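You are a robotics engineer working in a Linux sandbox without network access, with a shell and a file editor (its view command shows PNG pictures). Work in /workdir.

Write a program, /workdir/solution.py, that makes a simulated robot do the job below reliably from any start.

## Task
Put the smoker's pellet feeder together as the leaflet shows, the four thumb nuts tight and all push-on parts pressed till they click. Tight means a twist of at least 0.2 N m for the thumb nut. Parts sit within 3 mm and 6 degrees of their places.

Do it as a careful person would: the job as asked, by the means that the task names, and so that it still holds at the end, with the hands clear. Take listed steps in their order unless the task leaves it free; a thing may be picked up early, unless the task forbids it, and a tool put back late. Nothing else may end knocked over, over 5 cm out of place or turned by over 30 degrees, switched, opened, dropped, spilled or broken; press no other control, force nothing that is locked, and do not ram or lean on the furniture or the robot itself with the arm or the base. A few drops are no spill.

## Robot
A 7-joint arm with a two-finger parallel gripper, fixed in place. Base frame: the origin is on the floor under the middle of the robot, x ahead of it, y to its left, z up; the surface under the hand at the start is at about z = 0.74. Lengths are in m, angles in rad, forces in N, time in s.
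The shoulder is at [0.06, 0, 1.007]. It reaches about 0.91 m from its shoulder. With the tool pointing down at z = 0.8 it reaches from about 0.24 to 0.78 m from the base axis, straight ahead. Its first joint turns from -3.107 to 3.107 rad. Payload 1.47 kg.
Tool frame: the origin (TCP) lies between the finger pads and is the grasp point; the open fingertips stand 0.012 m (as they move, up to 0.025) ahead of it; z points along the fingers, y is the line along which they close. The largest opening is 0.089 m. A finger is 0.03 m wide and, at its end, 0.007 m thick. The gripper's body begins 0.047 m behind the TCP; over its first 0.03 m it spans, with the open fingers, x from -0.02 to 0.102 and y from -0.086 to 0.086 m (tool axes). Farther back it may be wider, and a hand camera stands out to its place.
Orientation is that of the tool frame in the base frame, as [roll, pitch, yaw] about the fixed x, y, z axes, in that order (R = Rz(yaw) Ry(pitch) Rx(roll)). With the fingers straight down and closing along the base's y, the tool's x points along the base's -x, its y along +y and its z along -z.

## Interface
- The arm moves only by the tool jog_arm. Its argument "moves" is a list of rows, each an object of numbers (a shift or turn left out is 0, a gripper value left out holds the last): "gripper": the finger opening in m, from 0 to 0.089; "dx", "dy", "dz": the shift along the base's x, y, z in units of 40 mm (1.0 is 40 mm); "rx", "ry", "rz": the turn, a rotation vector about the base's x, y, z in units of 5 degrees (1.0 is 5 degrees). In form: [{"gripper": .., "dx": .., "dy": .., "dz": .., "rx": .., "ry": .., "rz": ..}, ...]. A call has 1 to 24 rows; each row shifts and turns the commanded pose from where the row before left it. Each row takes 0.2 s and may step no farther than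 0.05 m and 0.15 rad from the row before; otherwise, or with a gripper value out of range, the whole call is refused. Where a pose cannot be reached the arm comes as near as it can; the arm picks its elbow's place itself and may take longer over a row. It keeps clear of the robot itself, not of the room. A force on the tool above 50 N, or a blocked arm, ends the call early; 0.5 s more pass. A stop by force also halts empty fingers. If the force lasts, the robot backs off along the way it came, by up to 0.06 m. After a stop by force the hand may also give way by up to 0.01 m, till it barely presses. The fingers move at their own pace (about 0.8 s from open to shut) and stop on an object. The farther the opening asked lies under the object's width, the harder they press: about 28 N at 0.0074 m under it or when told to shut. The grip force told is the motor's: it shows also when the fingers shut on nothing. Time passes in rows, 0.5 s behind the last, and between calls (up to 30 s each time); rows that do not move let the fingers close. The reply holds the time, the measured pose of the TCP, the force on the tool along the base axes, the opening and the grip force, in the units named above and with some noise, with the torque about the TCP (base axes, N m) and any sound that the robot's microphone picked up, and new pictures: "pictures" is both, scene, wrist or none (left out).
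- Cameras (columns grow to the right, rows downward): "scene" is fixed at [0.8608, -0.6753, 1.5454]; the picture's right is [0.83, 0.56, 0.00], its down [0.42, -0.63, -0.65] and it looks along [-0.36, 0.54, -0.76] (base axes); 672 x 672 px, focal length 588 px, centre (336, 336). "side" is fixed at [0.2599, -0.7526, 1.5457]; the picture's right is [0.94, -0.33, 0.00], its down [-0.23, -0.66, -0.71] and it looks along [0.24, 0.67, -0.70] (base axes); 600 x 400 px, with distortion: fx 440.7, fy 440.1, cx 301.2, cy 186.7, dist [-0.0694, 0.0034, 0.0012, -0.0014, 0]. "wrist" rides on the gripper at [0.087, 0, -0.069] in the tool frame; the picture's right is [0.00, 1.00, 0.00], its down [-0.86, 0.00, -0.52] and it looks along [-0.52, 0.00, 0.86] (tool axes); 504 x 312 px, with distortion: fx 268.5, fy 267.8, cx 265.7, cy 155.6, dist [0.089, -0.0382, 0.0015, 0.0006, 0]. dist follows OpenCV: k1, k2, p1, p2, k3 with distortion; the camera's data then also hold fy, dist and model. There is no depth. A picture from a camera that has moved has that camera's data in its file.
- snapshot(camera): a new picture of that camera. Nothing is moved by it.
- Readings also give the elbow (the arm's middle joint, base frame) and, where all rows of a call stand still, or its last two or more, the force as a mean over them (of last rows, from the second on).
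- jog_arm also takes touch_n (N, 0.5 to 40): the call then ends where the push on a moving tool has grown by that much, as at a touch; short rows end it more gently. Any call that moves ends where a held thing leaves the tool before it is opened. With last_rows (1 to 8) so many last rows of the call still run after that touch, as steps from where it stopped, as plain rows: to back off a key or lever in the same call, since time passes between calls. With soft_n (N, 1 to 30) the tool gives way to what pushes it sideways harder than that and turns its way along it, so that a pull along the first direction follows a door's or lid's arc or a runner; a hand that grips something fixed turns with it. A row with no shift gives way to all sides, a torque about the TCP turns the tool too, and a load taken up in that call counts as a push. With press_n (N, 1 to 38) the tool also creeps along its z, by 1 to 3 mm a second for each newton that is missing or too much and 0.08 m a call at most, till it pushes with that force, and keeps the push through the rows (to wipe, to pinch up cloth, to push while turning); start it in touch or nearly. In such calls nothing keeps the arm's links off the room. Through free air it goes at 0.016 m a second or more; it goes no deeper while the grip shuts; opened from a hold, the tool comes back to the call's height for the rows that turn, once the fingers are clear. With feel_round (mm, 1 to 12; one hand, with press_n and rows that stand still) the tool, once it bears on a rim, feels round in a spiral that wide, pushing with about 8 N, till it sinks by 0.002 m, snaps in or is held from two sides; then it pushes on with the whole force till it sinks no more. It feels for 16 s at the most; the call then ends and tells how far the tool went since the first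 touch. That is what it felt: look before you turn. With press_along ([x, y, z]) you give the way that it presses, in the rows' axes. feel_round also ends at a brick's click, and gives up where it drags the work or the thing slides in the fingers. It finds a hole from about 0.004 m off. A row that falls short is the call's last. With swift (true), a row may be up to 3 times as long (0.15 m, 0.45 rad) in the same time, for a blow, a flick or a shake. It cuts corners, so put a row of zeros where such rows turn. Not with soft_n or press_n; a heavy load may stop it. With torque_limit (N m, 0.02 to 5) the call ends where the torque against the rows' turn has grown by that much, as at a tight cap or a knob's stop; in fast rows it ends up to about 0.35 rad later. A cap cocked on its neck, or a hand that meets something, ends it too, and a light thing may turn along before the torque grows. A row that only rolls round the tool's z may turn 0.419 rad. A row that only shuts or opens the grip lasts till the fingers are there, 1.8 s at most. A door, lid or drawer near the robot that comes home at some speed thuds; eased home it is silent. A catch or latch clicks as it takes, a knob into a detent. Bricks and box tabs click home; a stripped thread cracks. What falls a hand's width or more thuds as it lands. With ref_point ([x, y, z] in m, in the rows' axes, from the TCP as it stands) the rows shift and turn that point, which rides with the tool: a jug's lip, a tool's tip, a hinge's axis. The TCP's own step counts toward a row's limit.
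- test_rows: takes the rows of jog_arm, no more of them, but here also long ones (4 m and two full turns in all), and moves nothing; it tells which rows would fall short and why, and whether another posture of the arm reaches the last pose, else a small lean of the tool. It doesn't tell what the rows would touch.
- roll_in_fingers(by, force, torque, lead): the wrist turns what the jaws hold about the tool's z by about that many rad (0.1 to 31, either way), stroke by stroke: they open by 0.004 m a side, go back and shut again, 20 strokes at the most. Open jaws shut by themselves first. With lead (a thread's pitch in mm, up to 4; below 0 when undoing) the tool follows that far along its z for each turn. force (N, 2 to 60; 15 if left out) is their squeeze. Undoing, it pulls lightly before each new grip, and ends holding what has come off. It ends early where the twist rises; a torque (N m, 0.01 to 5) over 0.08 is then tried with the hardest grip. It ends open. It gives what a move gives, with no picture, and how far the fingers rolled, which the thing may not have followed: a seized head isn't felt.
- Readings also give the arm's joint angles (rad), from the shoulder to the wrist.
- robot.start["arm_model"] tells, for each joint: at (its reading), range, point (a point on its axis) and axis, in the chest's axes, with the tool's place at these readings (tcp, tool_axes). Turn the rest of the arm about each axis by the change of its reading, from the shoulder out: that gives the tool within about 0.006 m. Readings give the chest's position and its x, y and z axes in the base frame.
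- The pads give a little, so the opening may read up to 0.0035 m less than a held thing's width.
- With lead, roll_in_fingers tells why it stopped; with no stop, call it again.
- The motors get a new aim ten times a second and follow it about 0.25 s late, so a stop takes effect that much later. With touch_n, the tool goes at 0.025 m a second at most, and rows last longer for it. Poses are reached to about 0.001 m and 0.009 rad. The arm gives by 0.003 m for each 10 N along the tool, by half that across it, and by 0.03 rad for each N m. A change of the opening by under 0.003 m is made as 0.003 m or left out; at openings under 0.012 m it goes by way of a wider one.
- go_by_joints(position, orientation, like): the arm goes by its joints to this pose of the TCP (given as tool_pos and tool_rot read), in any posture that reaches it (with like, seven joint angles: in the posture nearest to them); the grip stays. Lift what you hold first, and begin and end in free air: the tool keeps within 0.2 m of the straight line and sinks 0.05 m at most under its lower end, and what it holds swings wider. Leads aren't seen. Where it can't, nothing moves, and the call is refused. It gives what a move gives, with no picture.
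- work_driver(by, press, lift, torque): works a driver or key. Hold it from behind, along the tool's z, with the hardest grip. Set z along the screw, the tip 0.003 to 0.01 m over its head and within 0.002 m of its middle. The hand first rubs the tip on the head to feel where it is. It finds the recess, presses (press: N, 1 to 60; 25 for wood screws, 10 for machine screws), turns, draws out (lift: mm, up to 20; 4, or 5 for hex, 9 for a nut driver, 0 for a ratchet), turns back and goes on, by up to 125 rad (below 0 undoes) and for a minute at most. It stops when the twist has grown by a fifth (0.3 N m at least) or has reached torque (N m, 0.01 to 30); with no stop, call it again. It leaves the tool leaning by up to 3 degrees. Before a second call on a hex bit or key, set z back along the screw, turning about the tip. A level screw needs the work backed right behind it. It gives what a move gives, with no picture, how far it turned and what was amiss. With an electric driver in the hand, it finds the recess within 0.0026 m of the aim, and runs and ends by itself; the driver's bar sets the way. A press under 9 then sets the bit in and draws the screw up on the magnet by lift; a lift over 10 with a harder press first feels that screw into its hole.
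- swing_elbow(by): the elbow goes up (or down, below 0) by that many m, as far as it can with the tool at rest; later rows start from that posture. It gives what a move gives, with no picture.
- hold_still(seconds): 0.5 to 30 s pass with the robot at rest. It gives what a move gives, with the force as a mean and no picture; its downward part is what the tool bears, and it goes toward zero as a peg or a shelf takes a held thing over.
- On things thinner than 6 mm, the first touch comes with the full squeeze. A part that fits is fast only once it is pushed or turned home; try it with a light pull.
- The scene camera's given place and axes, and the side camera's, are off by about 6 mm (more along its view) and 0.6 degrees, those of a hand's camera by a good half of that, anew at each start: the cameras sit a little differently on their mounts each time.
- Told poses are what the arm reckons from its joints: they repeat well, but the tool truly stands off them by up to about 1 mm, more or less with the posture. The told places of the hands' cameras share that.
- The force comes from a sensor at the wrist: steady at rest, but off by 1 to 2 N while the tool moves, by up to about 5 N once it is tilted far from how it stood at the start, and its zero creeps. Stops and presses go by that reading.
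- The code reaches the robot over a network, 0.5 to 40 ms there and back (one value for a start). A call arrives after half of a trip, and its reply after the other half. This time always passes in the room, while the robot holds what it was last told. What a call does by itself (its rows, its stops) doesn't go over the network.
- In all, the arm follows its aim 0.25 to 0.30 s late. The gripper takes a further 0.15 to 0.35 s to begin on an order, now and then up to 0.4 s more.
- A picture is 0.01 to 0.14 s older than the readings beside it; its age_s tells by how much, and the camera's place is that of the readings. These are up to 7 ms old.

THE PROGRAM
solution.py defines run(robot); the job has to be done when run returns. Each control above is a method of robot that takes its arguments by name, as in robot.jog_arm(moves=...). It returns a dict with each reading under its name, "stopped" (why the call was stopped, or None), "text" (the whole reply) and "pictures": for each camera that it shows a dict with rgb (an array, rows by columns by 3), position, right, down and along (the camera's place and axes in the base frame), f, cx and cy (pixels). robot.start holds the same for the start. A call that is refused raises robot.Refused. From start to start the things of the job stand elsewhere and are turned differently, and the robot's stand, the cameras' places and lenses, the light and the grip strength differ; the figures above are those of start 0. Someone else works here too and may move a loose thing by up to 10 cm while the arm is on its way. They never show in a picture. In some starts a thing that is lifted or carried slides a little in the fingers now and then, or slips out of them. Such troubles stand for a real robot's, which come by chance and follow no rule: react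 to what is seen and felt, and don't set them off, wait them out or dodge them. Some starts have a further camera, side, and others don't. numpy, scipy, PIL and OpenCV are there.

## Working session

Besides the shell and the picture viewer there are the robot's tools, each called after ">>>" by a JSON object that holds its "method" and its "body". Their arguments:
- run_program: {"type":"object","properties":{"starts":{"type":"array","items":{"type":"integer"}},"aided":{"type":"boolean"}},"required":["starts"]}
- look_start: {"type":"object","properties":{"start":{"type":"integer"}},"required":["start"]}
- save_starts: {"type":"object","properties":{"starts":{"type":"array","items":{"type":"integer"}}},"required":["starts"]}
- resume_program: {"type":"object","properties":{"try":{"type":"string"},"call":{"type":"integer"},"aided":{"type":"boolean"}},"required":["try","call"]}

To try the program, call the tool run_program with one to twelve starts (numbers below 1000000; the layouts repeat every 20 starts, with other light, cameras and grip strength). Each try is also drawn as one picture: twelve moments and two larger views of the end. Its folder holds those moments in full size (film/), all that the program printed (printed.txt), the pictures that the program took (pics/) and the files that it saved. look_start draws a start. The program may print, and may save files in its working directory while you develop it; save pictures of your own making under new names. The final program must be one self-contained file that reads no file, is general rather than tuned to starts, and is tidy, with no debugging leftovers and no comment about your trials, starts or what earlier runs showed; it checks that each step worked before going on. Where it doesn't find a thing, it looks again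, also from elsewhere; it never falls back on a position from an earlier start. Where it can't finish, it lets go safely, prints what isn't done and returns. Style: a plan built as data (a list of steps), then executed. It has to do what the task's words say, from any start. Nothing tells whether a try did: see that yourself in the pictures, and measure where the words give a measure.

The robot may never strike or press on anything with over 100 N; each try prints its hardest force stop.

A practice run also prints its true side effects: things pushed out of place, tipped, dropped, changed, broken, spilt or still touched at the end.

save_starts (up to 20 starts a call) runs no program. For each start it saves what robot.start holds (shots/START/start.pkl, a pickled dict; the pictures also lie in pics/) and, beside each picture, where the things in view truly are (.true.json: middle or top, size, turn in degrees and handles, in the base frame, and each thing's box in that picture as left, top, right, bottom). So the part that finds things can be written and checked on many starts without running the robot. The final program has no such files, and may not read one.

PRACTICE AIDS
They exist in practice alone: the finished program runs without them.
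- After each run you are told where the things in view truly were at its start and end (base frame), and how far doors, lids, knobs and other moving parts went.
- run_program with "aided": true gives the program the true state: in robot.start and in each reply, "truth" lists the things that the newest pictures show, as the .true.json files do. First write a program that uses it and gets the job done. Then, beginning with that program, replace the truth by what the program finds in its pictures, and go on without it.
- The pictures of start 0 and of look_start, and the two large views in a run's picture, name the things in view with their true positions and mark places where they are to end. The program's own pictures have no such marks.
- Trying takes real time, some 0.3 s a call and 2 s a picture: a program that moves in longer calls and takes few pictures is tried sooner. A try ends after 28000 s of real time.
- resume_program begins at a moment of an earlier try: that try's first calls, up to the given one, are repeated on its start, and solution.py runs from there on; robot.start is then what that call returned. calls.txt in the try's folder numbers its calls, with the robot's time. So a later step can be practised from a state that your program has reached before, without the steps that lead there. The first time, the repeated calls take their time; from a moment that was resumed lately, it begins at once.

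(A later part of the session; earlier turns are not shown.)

```bash
cd /workdir/runs; cut -c1-170 015_start0/log.txt | head -190
```

```text
   #0 0.0 [ 469.5 -168.6 1030.4] y0.0 l0.1 F [0.0, 0.0, 0.0] Mz 0.0 w88.8  
   open 89
   #1 0.8 [ 469.5 -168.5 1030.4] y0.0 l0.1 F [0.0, 0.0, 0.0] Mz 0.0 w88.8  
   #2 1.6 [ 469.5 -168.5 1030.4] y0.0 l0.1 F [0.1, 0.1, 0.1] Mz 0.0 w88.8  
   #3 6.5 [ 568.6 -457.1 1015.2] y137.8 l30.8 F [-0.5, -0.4, -0.2] Mz 0.05 w88.8  
  look 1
   #5 7.3 [ 568.5 -457.1 1015.3] y137.8 l30.8 F [-0.6, -0.4, -0.1] Mz 0.05 w88.8  
   #6 9.7 [ 698.4 -245.7 1015.6] y158.7 l31.1 F [-0.3, -0.6, -0.8] Mz 0.06 w88.8  
  look 2
   #8 10.6 [ 698.5 -245.5 1015.7] y158.7 l31.1 F [-0.1, -0.4, -0.8] Mz 0.04 w88.8  
   #9 13.0 [ 743.7   -0.4 1014.8] y180.1 l30.9 F [-0.5, 0.0, -0.3] Mz 0.0 w88.8  
  look 3
   #11 13.9 [ 743.6   -0.5 1014.9] y180.1 l30.9 F [-0.6, 0.0, -0.2] Mz 0.01 w88.8  
   #12 16.3 [ 698.2  244.8 1015.7] y200.7 l30.8 F [-0.3, -0.5, -0.7] Mz 0.03 w88.8  
  look 4
   #14 17.2 [ 698.1  244.6 1015.5] y200.7 l30.8 F [-0.5, -0.3, -0.4] Mz 0.02 w88.8  
   #15 19.6 [ 568.2  456.  1015. ] y222.0 l31.0 F [-0.5, 0.0, -0.2] Mz -0.01 w88.8  
  look 5
   #17 20.5 [ 568.1  456.  1015.4] y222.0 l31.0 F [-0.9, -0.4, -0.1] Mz -0.01 w88.8  
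   #18 22.9 [ 346.2  338.6 1015.1] y229.9 l31.2 F [-0.7, 0.0, -0.2] Mz -0.03 w88.8  
   #19 23.9 [ 346.3  338.7 1015.3] y229.9 l31.2 F [-0.8, 0.3, -0.1] Mz -0.05 w88.8  
   #20 25.1 [ 343.5  339.4 1016.4] y230.0 l30.6 F [-0.2, 0.1, -0.2] Mz -0.01 w88.8  
  look 6
   #22 26.0 [ 343.5  339.3 1016.3] y230.0 l30.6 F [-0.4, 0.2, -0.5] Mz -0.03 w88.8  
   #23 28.2 [ 460.4  187.  1016.1] y205.1 l30.8 F [-0.9, 0.0, -0.8] Mz -0.02 w88.8  
  look 7
   #25 29.1 [ 460.3  187.2 1016. ] y205.2 l30.8 F [-0.9, -0.3, -0.5] Mz 0.01 w88.8  
   #26 31.3 [ 502.5    0.1 1015.8] y180.1 l30.6 F [-0.2, -0.2, -0.3] Mz 0.02 w88.8  
  look 8
   #28 32.2 [ 502.4    0.3 1015.6] y180.1 l30.6 F [-0.3, -0.4, -0.3] Mz 0.04 w88.8  
   #29 34.4 [ 460.6 -186.7 1015.8] y155.2 l31.1 F [-0.7, -0.6, -0.1] Mz 0.07 w88.8  
  look 9
   #31 35.3 [ 460.6 -186.6 1015.7] y155.2 l31.0 F [-0.4, -0.2, -0.2] Mz 0.03 w88.8  
   #32 37.5 [ 344.4 -338.9 1016.1] y130.1 l30.8 F [-0.4, -0.5, 0.5] Mz 0.04 w88.8  
  look 10
   #34 54.6 [ 344.6 -338.8 1016. ] y130.1 l30.8 F [-0.3, -0.6, 0.3] Mz 0.05 w88.8  
   #35 57.8 [542.9  -0.3 909.6] y179.9 l24.8 F [-0.2, -0.2, 0.1] Mz 0.02 w88.8  
  look 11
   #37 58.7 [542.7  -0.4 909.5] y179.9 l24.8 F [-0.4, -0.2, -0.1] Mz 0.02 w88.8  
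   #38 62.3 [567.8  25.3 909.2] y270.0 l0.1 F [-0.1, -0.1, 0.6] Mz 0.0 w88.8  
  look 12
   #40 63.1 [567.7  25.3 909.3] y270.0 l0.1 F [-0.2, -0.3, 0.4] Mz 0.0 w88.8  
   #41 66.8 [594.4  -1.7 909.4] y180.2 l0.4 F [0.0, 0.4, 0.4] Mz -0.01 w88.8  
   #42 67.8 [594.3  -1.6 909.3] y180.2 l0.4 F [0.1, 0.2, 0.3] Mz 0.0 w88.8  
   #43 69.0 [596.1  -0.6 908.4] y179.7 l0.2 F [-0.2, -0.4, 0.4] Mz 0.0 w88.8  
  look 13
   #45 69.8 [596.2  -0.6 908.4] y179.7 l0.2 F [-0.2, -0.2, 0.3] Mz 0.0 w88.8  
   #46 73.2 [569.4 -27.6 908.2] y89.5 l0.3 F [-0.2, -0.1, 0.3] Mz 0.0 w88.8  
  look 14
   #48 74.1 [569.4 -27.6 908.1] y89.5 l0.3 F [-0.2, 0.1, 0.3] Mz 0.0 w88.8  
   #49 77.1 [543.4 -11.1 908.7] y19.6 l0.3 F [-0.5, -0.2, 0.4] Mz 0.0 w88.8  
  look 15
found housing [570.   -0.4 740.3] y-89.9 t0.0 s0.81
found leaflet [804.5   4.8 740. ] y-92.4 t0.0 s0.83
found board [ 498.4 -389.8  740.3] y-94.2 t0.0 s0.45
found cradle [110.5 518.1 740.3] y180.0 t0.0 s0.00
found gear motor [ 699.3 -250.7  740.3] y-93.8 t0.0 s0.77
found trough cover [715.7 232.2 740.3] y-97.4 t0.0 s0.80
found fan cowl [ 750.4 -387.2  740.3] y15.9 t0.0 s0.79
found thumb nut [ 491.6 -419.   752.3] y15.7 t0.0 s0.82
found thumb nut [ 496.1 -359.3  752.3] y-5.1 t0.0 s0.82
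found thumb nut [ 431.6 -415.1  752.3] y-3.5 t0.0 s0.82
found thumb nut [ 436.7 -355.1  752.3] y2.3 t0.0 s0.76
found finger guard [588.8 279.3 740.3] y41.1 t0.0 s0.81
found coupling clip [ 374.1 -221.5  740.3] y53.0 t0.0 s0.74
found burn grate [487.5 313.9 740.3] y3.2 t0.0 s0.70
found feed throat [567.6 418.2 740.3] y7.5 t0.0 s0.66
found fire pot [484.6 229.3 740.3] y-7.4 t0.0 s0.69
found auger [110.5 518.1 769.3] y180.0 t90.0 s0.45
found bearing cap [ 717.  -140.6  740.3] y76.9 t0.0 s0.75
found cooling fan [ 540.7 -252.8  740.3] y31.1 t0.0 s0.79
found igniter [ 558.4 -393.8  752.3] y-100.8 t0.0 s0.70
STEP fire pot cpu 56
   #51 108.0 [543.5 -11.1 908.7] y19.6 l0.3 F [-0.3, -0.2, 0.3] Mz 0.0 w88.8  
   open 74
   #52 109.2 [543.5 -11.2 908.8] y19.1 l0.3 F [-0.3, -0.2, 0.4] Mz 0.0 w73.9  
   #53 114.6 [492.9 196.1 893.2] y195.3 l0.2 F [0.0, 0.0, 0.2] Mz 0.0 w73.9  
   #54 116.4 [485.  230.2 893.5] y224.4 l0.2 F [-0.3, 0.0, 0.4] Mz 0.0 w73.9  
  look 16
   #56 118.1 [484.6 230.7 833. ] y224.8 l0.0 F [-0.3, 0.0, 0.6] Mz 0.01 w73.9  
  look 17
 search fire pot
   open 89
   #58 119.9 [484.6 230.7 833.2] y224.8 l0.0 F [-0.2, -0.2, 0.7] Mz 0.0 w88.8  
   #59 120.9 [483.9 230.5 893.3] y224.2 l0.3 F [-0.3, -0.4, 0.3] Mz 0.0 w88.8  
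   #60 122.9 [448.6 146.8 962.3] y200.2 l31.2 F [-0.7, -0.4, -0.3] Mz 0.02 w88.8  
  look 18
   #62 123.8 [448.7 146.8 962.3] y199.7 l31.2 F [-0.2, -0.6, -0.5] Mz 0.05 w88.8  
   #63 125.6 [453.3 278.4 963.1] y214.7 l31.2 F [-0.6, 0.0, -0.3] Mz -0.01 w88.8  
  look 19
 search -> fire pot [414.1 229.  740.3] y6.1 t0.0 s0.72
   #65 128.0 [453.2 278.4 963. ] y214.2 l31.2 F [-0.6, -0.4, -0.3] Mz 0.01 w88.8  
   open 74
   #66 129.2 [453.2 278.4 963. ] y214.2 l31.2 F [-0.8, -0.2, -0.3] Mz -0.01 w73.9  
   #67 131.3 [413.9 230.  892.7] y224.6 l0.3 F [0.2, -0.2, 0.2] Mz 0.0 w73.9  
  look 20
   #69 133.1 [414.4 229.5 833. ] y224.5 l0.3 F [-0.3, -0.3, 0.4] Mz 0.0 w73.9  
  look 21
 approach fire pot [414.4 228.8 740.3] y6.3 t0.0 s0.72 cost 7.2
   align
   #71 134.7 [414.2 229.8 818.5] y225.1 l0.4 F [-0.2, -0.2, 0.4] Mz 0.0 w73.9  
   #72 135.8 [414.9 229.  817.9] y225.1 l0.4 F [-0.5, 0.1, 0.1] Mz 0.01 w73.9  
   #73 137.1 [415.  229.  818.7] y225.1 l0.4 F [-0.2, 0.0, 0.4] Mz 0.01 w73.9  
   #74 138.3 [414.2 228.5 817.5] y225.1 l0.4 F [-0.1, 0.1, 0.5] Mz 0.01 w73.9  
   #75 139.5 [414.2 230.  819. ] y225.1 l0.4 F [-0.3, 0.2, 0.3] Mz 0.0 w73.9  
   feel [ -0.  -0. -35.] 6
   #76 141.9 [413.9 229.8 783.4] y225.1 l0.4 F [0.3, -0.2, 0.2] Mz 0.01 w73.9  
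   #77 142.9 [414.1 229.6 783.7] y225.1 l0.4 F [0.3, -0.1, 0.0] Mz 0.01 w73.9  
   shut
   #78 144.8 [414.2 229.7 783.7] y225.1 l0.4 F [0.1, -0.1, 0.2] Mz 0.01 w60.1  
  look 22
   #80 146.6 [413.9 228.8 813.7] y225.1 l0.4 F [-0.1, -0.1, -2.0] Mz 0.0 w60.1  
 took fire pot [413.9 229.5 740.5] y7.3 t0.0 s0.58 hold [-0.62 -0.01 43.18]
   #81 147.8 [413.7 229.4 924.5] y224.4 l0.2 F [0.1, -0.2, -2.0] Mz 0.0 w60.1  
   #82 149.8 [570.1 128.8 923.5] y247.1 l0.7 F [0.2, 0.5, -2.0] Mz 0.0 w60.1  
  look 23
 slide [-0.06  0.    0.04] [-0.   -0.04 -0.  ]
 seat [569.94 127.79 749.33] housing [570.4   -0.21 740.33] -89.79
   #84 152.3 [570.3 128.7 805. ] y247.6 l0.7 F [0.2, -0.3, -1.9] Mz 0.0 w60.1  
  look 24
 slide [-0.01  0.   -0.03] [ 0.   -0.03  0.  ]
 seat [570.02 127.7  749.33] housing [570.41  -0.3  740.33] -89.82
   align [-0.62 -0.01 43.18]
   #86 153.9 [570.2 128.9 803.2] y247.6 l0.7 F [0.1, -0.1, -1.9] Mz 0.01 w60.1  
   #87 155.1 [570.8 127.9 803.7] y247.6 l0.7 F [-0.2, -0.3, -1.9] Mz 0.01 w60.1  
   #88 156.3 [569.8 127.8 803.1] y247.6 l0.7 F [-0.3, -0.4, -1.8] Mz 0.01 w60.1  
   #89 157.5 [569.9 127.7 803. ] y247.6 l0.7 F [-0.3, -0.1, -1.7] Mz 0.0 w60.1  
   #90 158.7 [570.7 128.3 804.5] y247.6 l0.7 F [-0.4, 0.0, -1.8] Mz 0.0 w60.1  
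 gap 12.0 off [0.49 0.57]
   feel [ -0.35  -0.09 -16.1 ] 3
   #91 161.4 [570.3 128.  792.9] y247.6 l0.7 F [-0.3, 0.0, -1.9] Mz 0.01 w60.1 stopped in row 10: the force on the tool changed by as much  
 gap 0.4 off [0.07 0.23]
   feel [-0.58 -0.14 -5.5 ] 5
   #92 162.6 [570.5 128.2 792.9] y247.6 l0.7 F [-0.2, -0.1, -1.8] Mz 0.01 w60.1 stopped in row 4: the force on the tool changed by as much a 
   open 69
   #93 163.8 [570.6 128.1 793. ] y247.6 l0.7 F [-0.1, -0.1, 0.4] Mz 0.01 w69.6  
   #94 165.6 [569.8 127.1 837.9] y247.6 l0.7 F [-0.2, -0.1, 0.2] Mz 0.0 w69.6  
  look 25
 confirmed fire pot [570.2 127.9 749.3] y30.0 t0.0 s0.78 [0.22 0.23]
SAY fire pot: fitted
STEP igniter cpu 61
   #96 167.2 [570.1 127.2 899.8] y247.5 l0.7 F [-0.4, -0.2, 0.3] Mz 0.0 w69.6  
   open 30
   #97 168.6 [570.2 127.2 899.9] y247.5 l0.7 F [-0.1, -0.2, 0.2] Mz 0.0 w29.7  
   #98 172.8 [ 557.3 -394.5  913.3] y134.9 l0.3 F [0.0, -0.2, 0.8] Mz 0.0 w29.7  
  look 26
   #100 174.5 [ 558.1 -395.2  863. ] y134.9 l0.3 F [-0.1, 0.0, 0.3] Mz 0.0 w29.7  
  look 27
 approach igniter [ 558.9 -394.5  752.3] y-101.0 t0.0 s0.70 cost 6.9
   align
   #102 176.0 [ 558.1 -394.3  848.5] y133.7 l0.3 F [-0.3, -0.6, 0.5] Mz 0.0 w29.7  
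   #103 177.2 [ 558.7 -395.3  848.5] y133.7 l0.3 F [0.1, -0.4, 0.5] Mz 0.0 w29.7  
   #104 178.4 [ 558.8 -393.8  848.6] y133.7 l0.3 F [-0.2, -0.4, 0.4] Mz 0.01 w29.7  
   #105 179.6 [ 558.7 -395.   847.5] y133.7 l0.3 F [-0.1, 0.4, 0.0] Mz 0.0 w29.7  
   #106 180.8 [ 558.7 -395.2  848.5] y133.7 l0.3 F [0.0, 0.2, 0.1] Mz 0.01 w29.7  
   feel [ -0.   0. -35.] 6
   #107 183.2 [ 558.7 -394.7  812.8] y133.7 l0.3 F [0.1, 0.0, 0.4] Mz 0.01 w29.7  
   #108 184.2 [ 558.8 -394.7  813.3] y133.7 l0.3 F [0.0, 0.0, 0.4] Mz 0.01 w29.7  
   shut
   #109 185.6 [ 558.9 -394.7  813.3] y133.2 l0.3 F [-0.4, -0.1, 0.6] Mz 0.01 w15.8  
  look 28
   open 30
   #111 187.0 [ 558.9 -394.7  813.3] y133.2 l0.3 F [-0.4, -0.2, 0.5] Mz 0.01 w29.7  
   #112 188.8 [ 559.  -394.5  858.6] y133.2 l0.3 F [-0.7, 0.0, 0.4] Mz 0.0 w29.7  
SAY igniter: the fingers didn't close on it rightly
STEP burn grate cpu 62
   #113 190.1 [ 558.5 -394.   905.5] y133.2 l0.3 F [-0.1, -0.1, -0.3] Mz 0.0 w29.7  
   open 26
   #114 191.4 [ 558.5 -394.1  904.8] y133.2 l0.3 F [-0.3, 0.1, 0.0] Mz 0.0 w25.7  
   #115 196.2 [486.3 314.4 905.8] y209.7 l0.5 F [-0.5, -0.1, 0.7] Mz 0.01 w25.7  
  look 29
   #117 198.1 [486.2 314.6 855.9] y210.2 l0.4 F [-0.3, 0.0, 0.7] Mz 0.01 w25.7  
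  look 30
 approach burn grate [487.9 314.4 740.3] y3.5 t0.0 s0.70 cost 9.2
   align
   #119 199.9 [486.5 314.2 840. ] y210.2 l0.4 F [-0.3, 0.3, 0.1] Mz 0.01 w25.7  
   #120 201.1 [487.4 314.7 840. ] y210.2 l0.4 F [-0.1, -0.2, 0.4] Mz 0.01 w25.7  
   #121 202.3 [487.9 313.7 841.4] y210.2 l0.4 F [-0.2, 0.1, 0.2] Mz 0.0 w25.7  
   #122 203.5 [487.4 314.6 840.1] y210.2 l0.4 F [-0.2, -0.1, 0.4] Mz 0.01 w25.7  
   #123 204.7 [487.8 313.7 840.2] y210.2 l0.4 F [-0.2, -0.1, 0.6] Mz 0.01 w25.7  
   feel [ -0.  -0. -35.] 6
   #124 207.1 [487.2 314.4 804.9] y210.2 l0.4 F [-0.2, -0.1, 0.4] Mz 0.01 w25.7  
   #125 208.1 [487.3 314.3 805.2] y210.2 l0.4 F [-0.1, 0.1, 0.2] Mz 0.01 w25.7  
   shut
   #126 209.5 [487.4 314.3 805.1] y210.2 l0.4 F [0.1, -0.4, 0.5] Mz 0.0 w11.9  
  look 31
   #128 211.3 [487.7 313.8 835.1] y210.2 l0.4 F [-0.2, 0.2, -0.4] Mz 0.0 w11.9  
 took burn grate [487.4 314.2 739.3] y3.5 t0.0 s0.70 hold [ 0.12 -0.28 65.77]
   #129 212.5 [487.2 313.4 945.9] y210.1 l0.4 F [0.2, 0.3, -1.1] Mz -0.01 w11.9  
   #130 214.7 [569.  127.3 945.6] y206.8 l0.7 F [-0.5, 0.2, -0.8] Mz 0.0 w11.9  
```

```bash
cd /workdir; ls; ls src dev runs | head -100; wc -l src/*.py dev/*.py; cat dev/build.sh
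```

```text
dev
pics
runs
shots
solution.py
src
start0
dev:
base0.pkl
build.sh
bundle.py
cal12.pkl
cal14.pkl
cam.py
cam0.pkl
core.py
debug.py
fitbase.py
fitparts.py
geo.py
leaf.py
lib0.py
lib1.py
mont.py
paints.py
show.sh
t1.py
t2.py
t3.py
t4.py
tl.py
tones.pkl

runs:
002_start0
003_start0
004_start0
005_start0
006_start0
007_start0
008_start0
009_start0
010_start0
011_start0
012_start0
013_start0
014_start0
014_start1
014_start10
014_start11
014_start2
014_start3
014_start4
014_start5
014_start6
014_start7
014_start8
014_start9
015_start0
015_start1
015_start2
015_start3

src:
a_geometry.py
b_parts.py
c_vision.py
d_search.py
e_planning.py
f_arm.py
g_job.py
   137 src/a_geometry.py
   164 src/b_parts.py
   239 src/c_vision.py
    80 src/d_search.py
   144 src/e_planning.py
   104 src/f_arm.py
   366 src/g_job.py
    48 dev/bundle.py
    28 dev/cam.py
  1240 dev/core.py
    48 dev/debug.py
    27 dev/fitbase.py
    57 dev/fitparts.py
   101 dev/geo.py
    16 dev/leaf.py
    58 dev/lib0.py
   115 dev/lib1.py
    13 dev/mont.py
    23 dev/paints.py
    10 dev/t1.py
    11 dev/t2.py
    20 dev/t3.py
    14 dev/t4.py
    52 dev/tl.py
  3115 total
#!/bin/bash
# build.sh: dev/core.py only; build.sh dev: solution.py with the log; build.sh final: plain solution.py
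cd /workdir/src; python3 - <<'P'
import glob
open('/workdir/dev/core.py','w').write('\n\n\n'.join(open(f).read().strip('\n') for f in sorted(glob.glob('[a-y]_*.py')))+'\n')
P
[ "$1" = dev ] && cat /workdir/dev/core.py /workdir/dev/debug.py > /workdir/solution.py
[ "$1" = final ] && cp /workdir/dev/core.py /workdir/solution.py
true
```

```bash
cd /workdir; cat src/a_geometry.py src/b_parts.py
```

```text
"""Assembles the smoker's pellet feeder in the order of its leaflet.

Everything is found in pictures of the wrist camera, by matching models of the parts to edges
and colours. Lengths are in mm and angles in degrees; a pose is a 4x4 matrix.
"""
import itertools
from dataclasses import dataclass, field

import cv2
import numpy as np
from numpy.lib.stride_tricks import sliding_window_view
from scipy.spatial import ConvexHull
from scipy.spatial.transform import Rotation

norm, inv = np.linalg.norm, np.linalg.inv
UP = np.array([0.0, 0.0, 1.0])


# ---------------------------------------------------------------- poses

def pose(at=(0, 0, 0), turn=(0, 0, 0)):
    """The pose with this origin and this rotation vector."""
    T = np.eye(4)
    T[:3, :3] = Rotation.from_rotvec(turn, degrees=True).as_matrix()
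    T[:3, 3] = at
    return T


def spin(angle):
    return pose(turn=(0, 0, angle))


def apply(T, points):
    return np.asarray(points) @ T[:3, :3].T + T[:3, 3]


def shifted(T, by):
    T = T.copy()
    T[:3, 3] += by
    return T


def turned(T, turn, about):
    return pose(about, turn) @ shifted(T, -np.asarray(about))


def turn_between(A, B):
    return Rotation.from_matrix(B[:3, :3] @ A[:3, :3].T).as_rotvec(degrees=True)


def angle_between(a, b):
    return np.degrees(np.arctan2(norm(np.cross(a, b)), a @ b))


def unit(v):
    return v / (norm(v, axis=-1, keepdims=True) + 1e-12)


# ---------------------------------------------------------------- shapes
# A solid is a stack of rings of points: an array of rings by points by 3.

def lathe(profile, at=(0, 0)):
    sides = int(np.clip(2 * round(max(r for r, _ in profile) * 0.6), 12, 32))
    a = (np.arange(sides) + 0.5) * 2 * np.pi / sides
    return np.array([np.c_[at[0] + r * np.cos(a), at[1] + r * np.sin(a), np.full(sides, z)]
                     for r, z in profile])


def rod(radius, z, at=(0, 0)):
    return lathe([(0, z[0]), (radius, z[0]), (radius, z[1]), (0, z[1])], at)


def tube(inner, outer, z, at=(0, 0)):
    return lathe([(inner, z[0]), (outer, z[0]), (outer, z[1]), (inner, z[1]), (inner, z[0])], at)


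def box(x, y, z):
    rim = np.array([(x[0], y[0]), (x[1], y[0]), (x[1], y[1]), (x[0], y[1])], float)
    middle = np.tile(rim.mean(0), (4, 1))
    return np.array([np.c_[ring, np.full(4, h)]
                     for ring, h in ((middle, z[0]), (rim, z[0]), (rim, z[1]), (middle, z[1]))])


def bar(section, x):
    """A section in y and z, drawn out along x."""
    return np.array([np.c_[np.full(len(section), end), np.array(section, float)] for end in x])


def spokes(solid, count, first=0):
    return [apply(spin(first + 360 * k / count), solid) for k in range(count)]


class Shape:
    """A mesh of coloured solids, with its edges and with points strewn over its skin."""

    def __init__(self, grain=3.0, **solids):
        points, quads, paints = [], [], []
        for paint, group in solids.items():
            for solid in group:
                rings, sides = solid.shape[:2]
                i = np.arange(rings * sides).reshape(rings, sides) + sum(map(len, points))
                j = np.roll(i, -1, axis=1)
                points.append(solid.reshape(-1, 3))
                quads.append(np.stack([i[:-1], j[:-1], j[1:], i[1:]], -1).reshape(-1, 4))
                paints += [list(PAINTS).index(paint)] * len(quads[-1])
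        self.points, self.quads = np.vstack(points), np.vstack(quads)
        corners = self.points[self.quads]
        normals = np.cross(corners[:, 2] - corners[:, 0], corners[:, 3] - corners[:, 1])
        self.normals = unit(normals)
        triangles = np.vstack([corners[:, [0, 1, 2]], corners[:, [0, 2, 3]]])
        areas = norm(np.cross(*(triangles[:, 1:] - triangles[:, :1]).swapaxes(0, 1)), axis=1) / 2
        self.triangles = triangles[areas > 1e-3]
        self.find_edges()

        chance = np.random.default_rng(0)
        pick = chance.choice(len(areas), int(areas.sum() / grain ** 2), p=areas / areas.sum())
        self.skin = np.einsum("ij,ijk->ik", chance.dirichlet((1, 1, 1), len(pick)), triangles[pick])
        self.skin_paints = np.tile(paints, 2)[pick]
        self.skin_normals = self.normals[pick % len(self.quads)]
        along = np.vstack([np.linspace(a, b, 2 + int(norm(b - a) / grain))
                           for a, b in self.points[self.edges[self.sharp]]])
        cloud = np.vstack([along, self.skin])
        self.cloud = cloud[np.unique(np.round(cloud / grain), axis=0, return_index=True)[1]]
        self.middle = self.skin.mean(0)
        self.radius = norm(self.points - self.middle, axis=1).max()

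    def find_edges(self):
        faces = {}
        for face, quad in enumerate(self.quads):
            for a, b in zip(quad, np.roll(quad, -1)):
                if norm(self.points[a] - self.points[b]) > 1e-3:
                    faces.setdefault((min(a, b), max(a, b)), []).append(face)
        self.edges = np.array(list(faces))
        self.sides = left, right = np.array([(f[0], f[-1]) for f in faces.values()]).T
        self.sharp = (left == right) | ((self.normals[left] * self.normals[right]).sum(1) < 0.8)


# ---------------------------------------------------------------- the parts

# Mean and spread of a paint's brightness, redness and yellowness, as logarithms of their
# ratios to those of the table.
PAINTS = {
    "wood": ((0.0, 0.0, 0.0), (0.3, 0.04, 0.06)),
    "dark": ((-0.55, -0.12, -0.23), (0.3, 0.04, 0.06)),
    "iron": ((-0.75, -0.03, -0.1), (0.25, 0.04, 0.06)),
    "steel": ((0.0, -0.12, -0.2), (0.4, 0.05, 0.07)),
    "white": ((0.25, -0.1, -0.17), (0.3, 0.04, 0.06)),
    "red": ((-0.55, 0.45, -0.15), (0.35, 0.15, 0.08)),
    "orange": ((-0.25, 0.33, 0.2), (0.35, 0.1, 0.14)),
    "brass": ((-0.2, 0.08, 0.47), (0.4, 0.08, 0.2)),
    "green": ((-0.5, -0.3, 0.05), (0.35, 0.12, 0.06)),
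    "blue": ((-0.55, -0.2, -0.3), (0.35, 0.08, 0.08)),
}
BOTH = (-1, 1)


@dataclass
class Grip:
    """Where the pads take a part."""
    at: tuple               # a point between the pads
    width: float
    depth: float            # how far the fingertips reach past that point
    across: float = None    # direction of the width about the part's z; None where it is round
    cost: float = 0.0


@dataclass(eq=False)
class Kind:
    name: str
    shape: Shape
    period: float = 360     # it looks alike after this turn about its z; 0 if it is round
    grips: tuple = ()
    stand: np.ndarray = field(default_factory=pose)     # its pose over the table as laid out
    count: int = 1


HOUSING = Kind("housing", Shape(
    grain=5,
    dark=[box((-169.7, 169.7), (-71.7, 71.7), (0, 9.2)),
          tube(30.5, 34, (9.2, 16.2), (-128, 0)),
          box((43, 61), (-5.6, 5.6), (9.2, 67)),
          *[box((43, 61), (5.6 * s, 20 * s), (9.2, 78)) for s in BOTH],
          *[box((-90, -80), (6 * s, 9 * s), (60, 76.5)) for s in BOTH]],
    steel=[tube(5.2, 11, (9.2, 43), (-152, 54)),
           bar([(-20.5, 66), (-19.5, 59), (-13, 50), (-4, 47), (4, 47), (13, 50), (19.5, 59),
                (20.5, 66), (0, 55)], (-95, 43)),
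           *[box((-78, 43), (19 * s, 47 * s), (67.5, 68)) for s in BOTH],
           *[rod(2.9, (68, 83.5), (-58, 36 * s)) for s in BOTH],
           *[rod(2.9, (9.2, 25.3), (128, 58 * s)) for s in BOTH],
           *[rod(1.9, (78, 85), (52, 13.5 * s)) for s in BOTH]],
    white=[box((-60, 40), (-68, -51.7), (9.2, 9.4))]))
LEAFLET = Kind("leaflet", Shape(grain=10, white=[bar([(0, 4), (150, 264)], (-210, 210))]))
BOARD = Kind("board", Shape(grain=6, wood=[
    box((-60, 60), (-95, 95), (0, 12)), tube(5.5, 11, (12, 30), (0, 60))]))
CRADLE = Kind("cradle", Shape(grain=5, wood=[
    box((-90, 90), (-24, 24), (0, 8)),
    *[box((x - 4, x + 4), (6 * s, 16 * s), (8, 31)) for x in (-78, 65) for s in BOTH]]))

POT = Kind("fire pot", Shape(
    steel=[lathe([(0, 0), (30, 0), (30, 42), (27.8, 42), (27.8, 3), (0, 3)])]),
    0, [Grip((0, 0, 31), 60, 9)])
IGNITER = Kind("igniter", Shape(
    grain=2, white=[rod(8, (30, 53.5))], steel=[rod(5, (0, 30))]),
    0, [Grip((0, 0, 45), 16, 9)], pose((0, 0, 12)))
GRATE = Kind("burn grate", Shape(
    iron=[tube(20.6, 26, (0, 8)), rod(6, (0, 57)), *spokes(box((6, 20.6), (-2, 2), (0, 8)), 8)]),
    45, [Grip((0, 0, 50), 12, 9)])
AUGER = Kind("auger", Shape(steel=[
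    rod(5, (-83, 83)), rod(9.1, (43.8, 47)),
    *[apply(pose((0, 0, 21.6 * k - 54.9), (-11, 7.3, 0)), rod(16.1, (-1, 1))) for k in range(5)]]),
    360, [Grip((0, 0, -1), 32, 3)], pose((0, 0, 29), (0, 90, 0)))
CAP = Kind("bearing cap", Shape(
    grain=2, white=[box((-9, 9), (-20, 20), (0, 18))],
    dark=[lathe([(2.4, 18.1), (0, 18.1)], (0, 13.5 * s)) for s in BOTH]),
    180, [Grip((0, 0, 9), 40, 6, 90), Grip((0, 0, 9), 18, 6, 0, cost=5)])
COVER = Kind("trough cover", Shape(grain=4, red=[
    bar([(-47, 0), (-47, 2), (-22.3, 2), (-22.3, 26.5), (22.3, 26.5), (22.3, 2), (47, 2), (47, 0),
         (20.3, 0), (20.3, 24.5), (-20.3, 24.5), (-20.3, 0)], (-58, 58)),
    tube(16.3, 20, (26.5, 37.5), (32, 0)),
    *[lathe([(3.8, 2.1), (0, 2.1)], (-40, 36 * s)) for s in BOTH]]),
    360, [Grip((0, 0, 17), 44.6, 9, 90),
          *[Grip((32, 0, 35), 40, 7.5, a, cost=15 + abs(a) / 3) for a in (0, -15, 15)]])
NUT = Kind("thumb nut", Shape(
    grain=2, brass=[lathe([(0, 0), (7, 0), (7, 27), (13, 27), (13, 37.3), (0, 37.3)])]),
    0, [Grip((0, 0, 33), 26, 5)], pose((0, 0, 12)), count=4)
MOTOR = Kind("gear motor", Shape(
    grain=4, blue=[box((-24, 24), (-21, 21), (3.5, 78))],
    steel=[box((-25, 25), (-70, 70), (0, 3.5)),
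           lathe([(21, 78), (21, 104), (28, 104), (28, 108), (25, 108), (25, 110), (0, 110)]),
           rod(2.9, (110, 125.5)), apply(pose((0, 0, 63), (0, -90, 0)), rod(5, (24, 46.3)))],
    dark=[lathe([(3.6, 3.6), (0, 3.6)], (0, 58 * s)) for s in BOTH]),
    360, [Grip((0, 0, 106), 56, 10)])
CLIP = Kind("coupling clip", Shape(grain=2, orange=[
    bar([(-11, 0), (-11, 13), (-7.2, 20), (7.2, 20), (11, 13), (11, 0), (5.7, 0), (5.7, 13.3),
         (-5.7, 13.3), (-5.7, 0)], (-16, 16))]),
    180, [Grip((0, 0, 9), 22, 6, 90)])
FAN = Kind("cooling fan", Shape(grain=2, white=[
    rod(7, (0, 19.5)), *spokes(bar([(-3.8, 2.1), (3.8, 7.1)], (6, 22.6)), 6)]),
    60, [Grip((0, 0, 15), 14, 5)])
COWL = Kind("fan cowl", Shape(green=[
    tube(25.2, 28, (0, 32)), *spokes(box((0, 25.2), (-1.5, 1.5), (29, 32)), 6)]),
    60, [Grip((0, 0, 18), 56, 11)])
THROAT = Kind("feed throat", Shape(steel=[
    lathe([(12.8, 0), (15, 0), (15, 8), (19.2, 8), (29, 36), (29, 52), (27.1, 52), (27.1, 36),
           (23, 36), (12.8, 8), (12.8, 0)])]),
    0, [Grip((0, 0, 44), 58, 9)])
GUARD = Kind("finger guard", Shape(grain=2, brass=[
    tube(21.9, 25.6, (0, 4.7)), rod(6.5, (0, 33)),
    *spokes(box((6, 22), (-1.5, 1.5), (0.7, 4)), 6)]),
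    60, [Grip((0, 0, 26), 13, 6)])


@dataclass(eq=False)
class Thing:
    kind: Kind
    pose: np.ndarray
    score: float = 0.0
    place: np.ndarray = None    # once it is fitted: where it belongs, in the housing's frame

    @property
    def shape(self):
        return self.kind.shape

    @property
    def middle(self):
        return apply(self.pose, self.shape.middle)

    @property
    def foot(self):
        return apply(self.pose, self.shape.points)[:, 2].min()

    @property
    def top(self):
        return apply(self.pose, self.shape.points)[:, 2].max()

    def at(self, T):
        return Thing(self.kind, T)


# ---------------------------------------------------------------- the hand

def fingertip(opening):
    """How far the fingertips stand ahead of the TCP; they swing on links."""
    return np.sqrt(55 ** 2 - (opening / 2 - 9) ** 2) - 30


def hand_boxes(opening):
    """Boxes round the hand in the tool frame: their low corners and their high corners."""
    half, tip = opening / 2, fingertip(opening)
    finger = [((-15, 15), (half, half + 8), (tip - 18, tip)),
              ((-15, 15), (half, half + 16), (tip - 42, tip - 18)),
              ((-17, 17), (half - 2, half + 34), (-47, tip - 42))]
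    boxes = finger + [(x, (-y[1], -y[0]), z) for x, y, z in finger] + [
        ((-20, 28), (-half - 45, half + 45), (-77, -47)),
        ((-38, 38), (-60, 60), (-140, -77)),
        ((28, 105), (-17, 17), (-120, -48)),
        ((-62, -30), (-25, 25), (-155, -95)),
        ((-46, 46), (-46, 46), (-250, -140))]
    return np.array(boxes, float).transpose(2, 0, 1)
```

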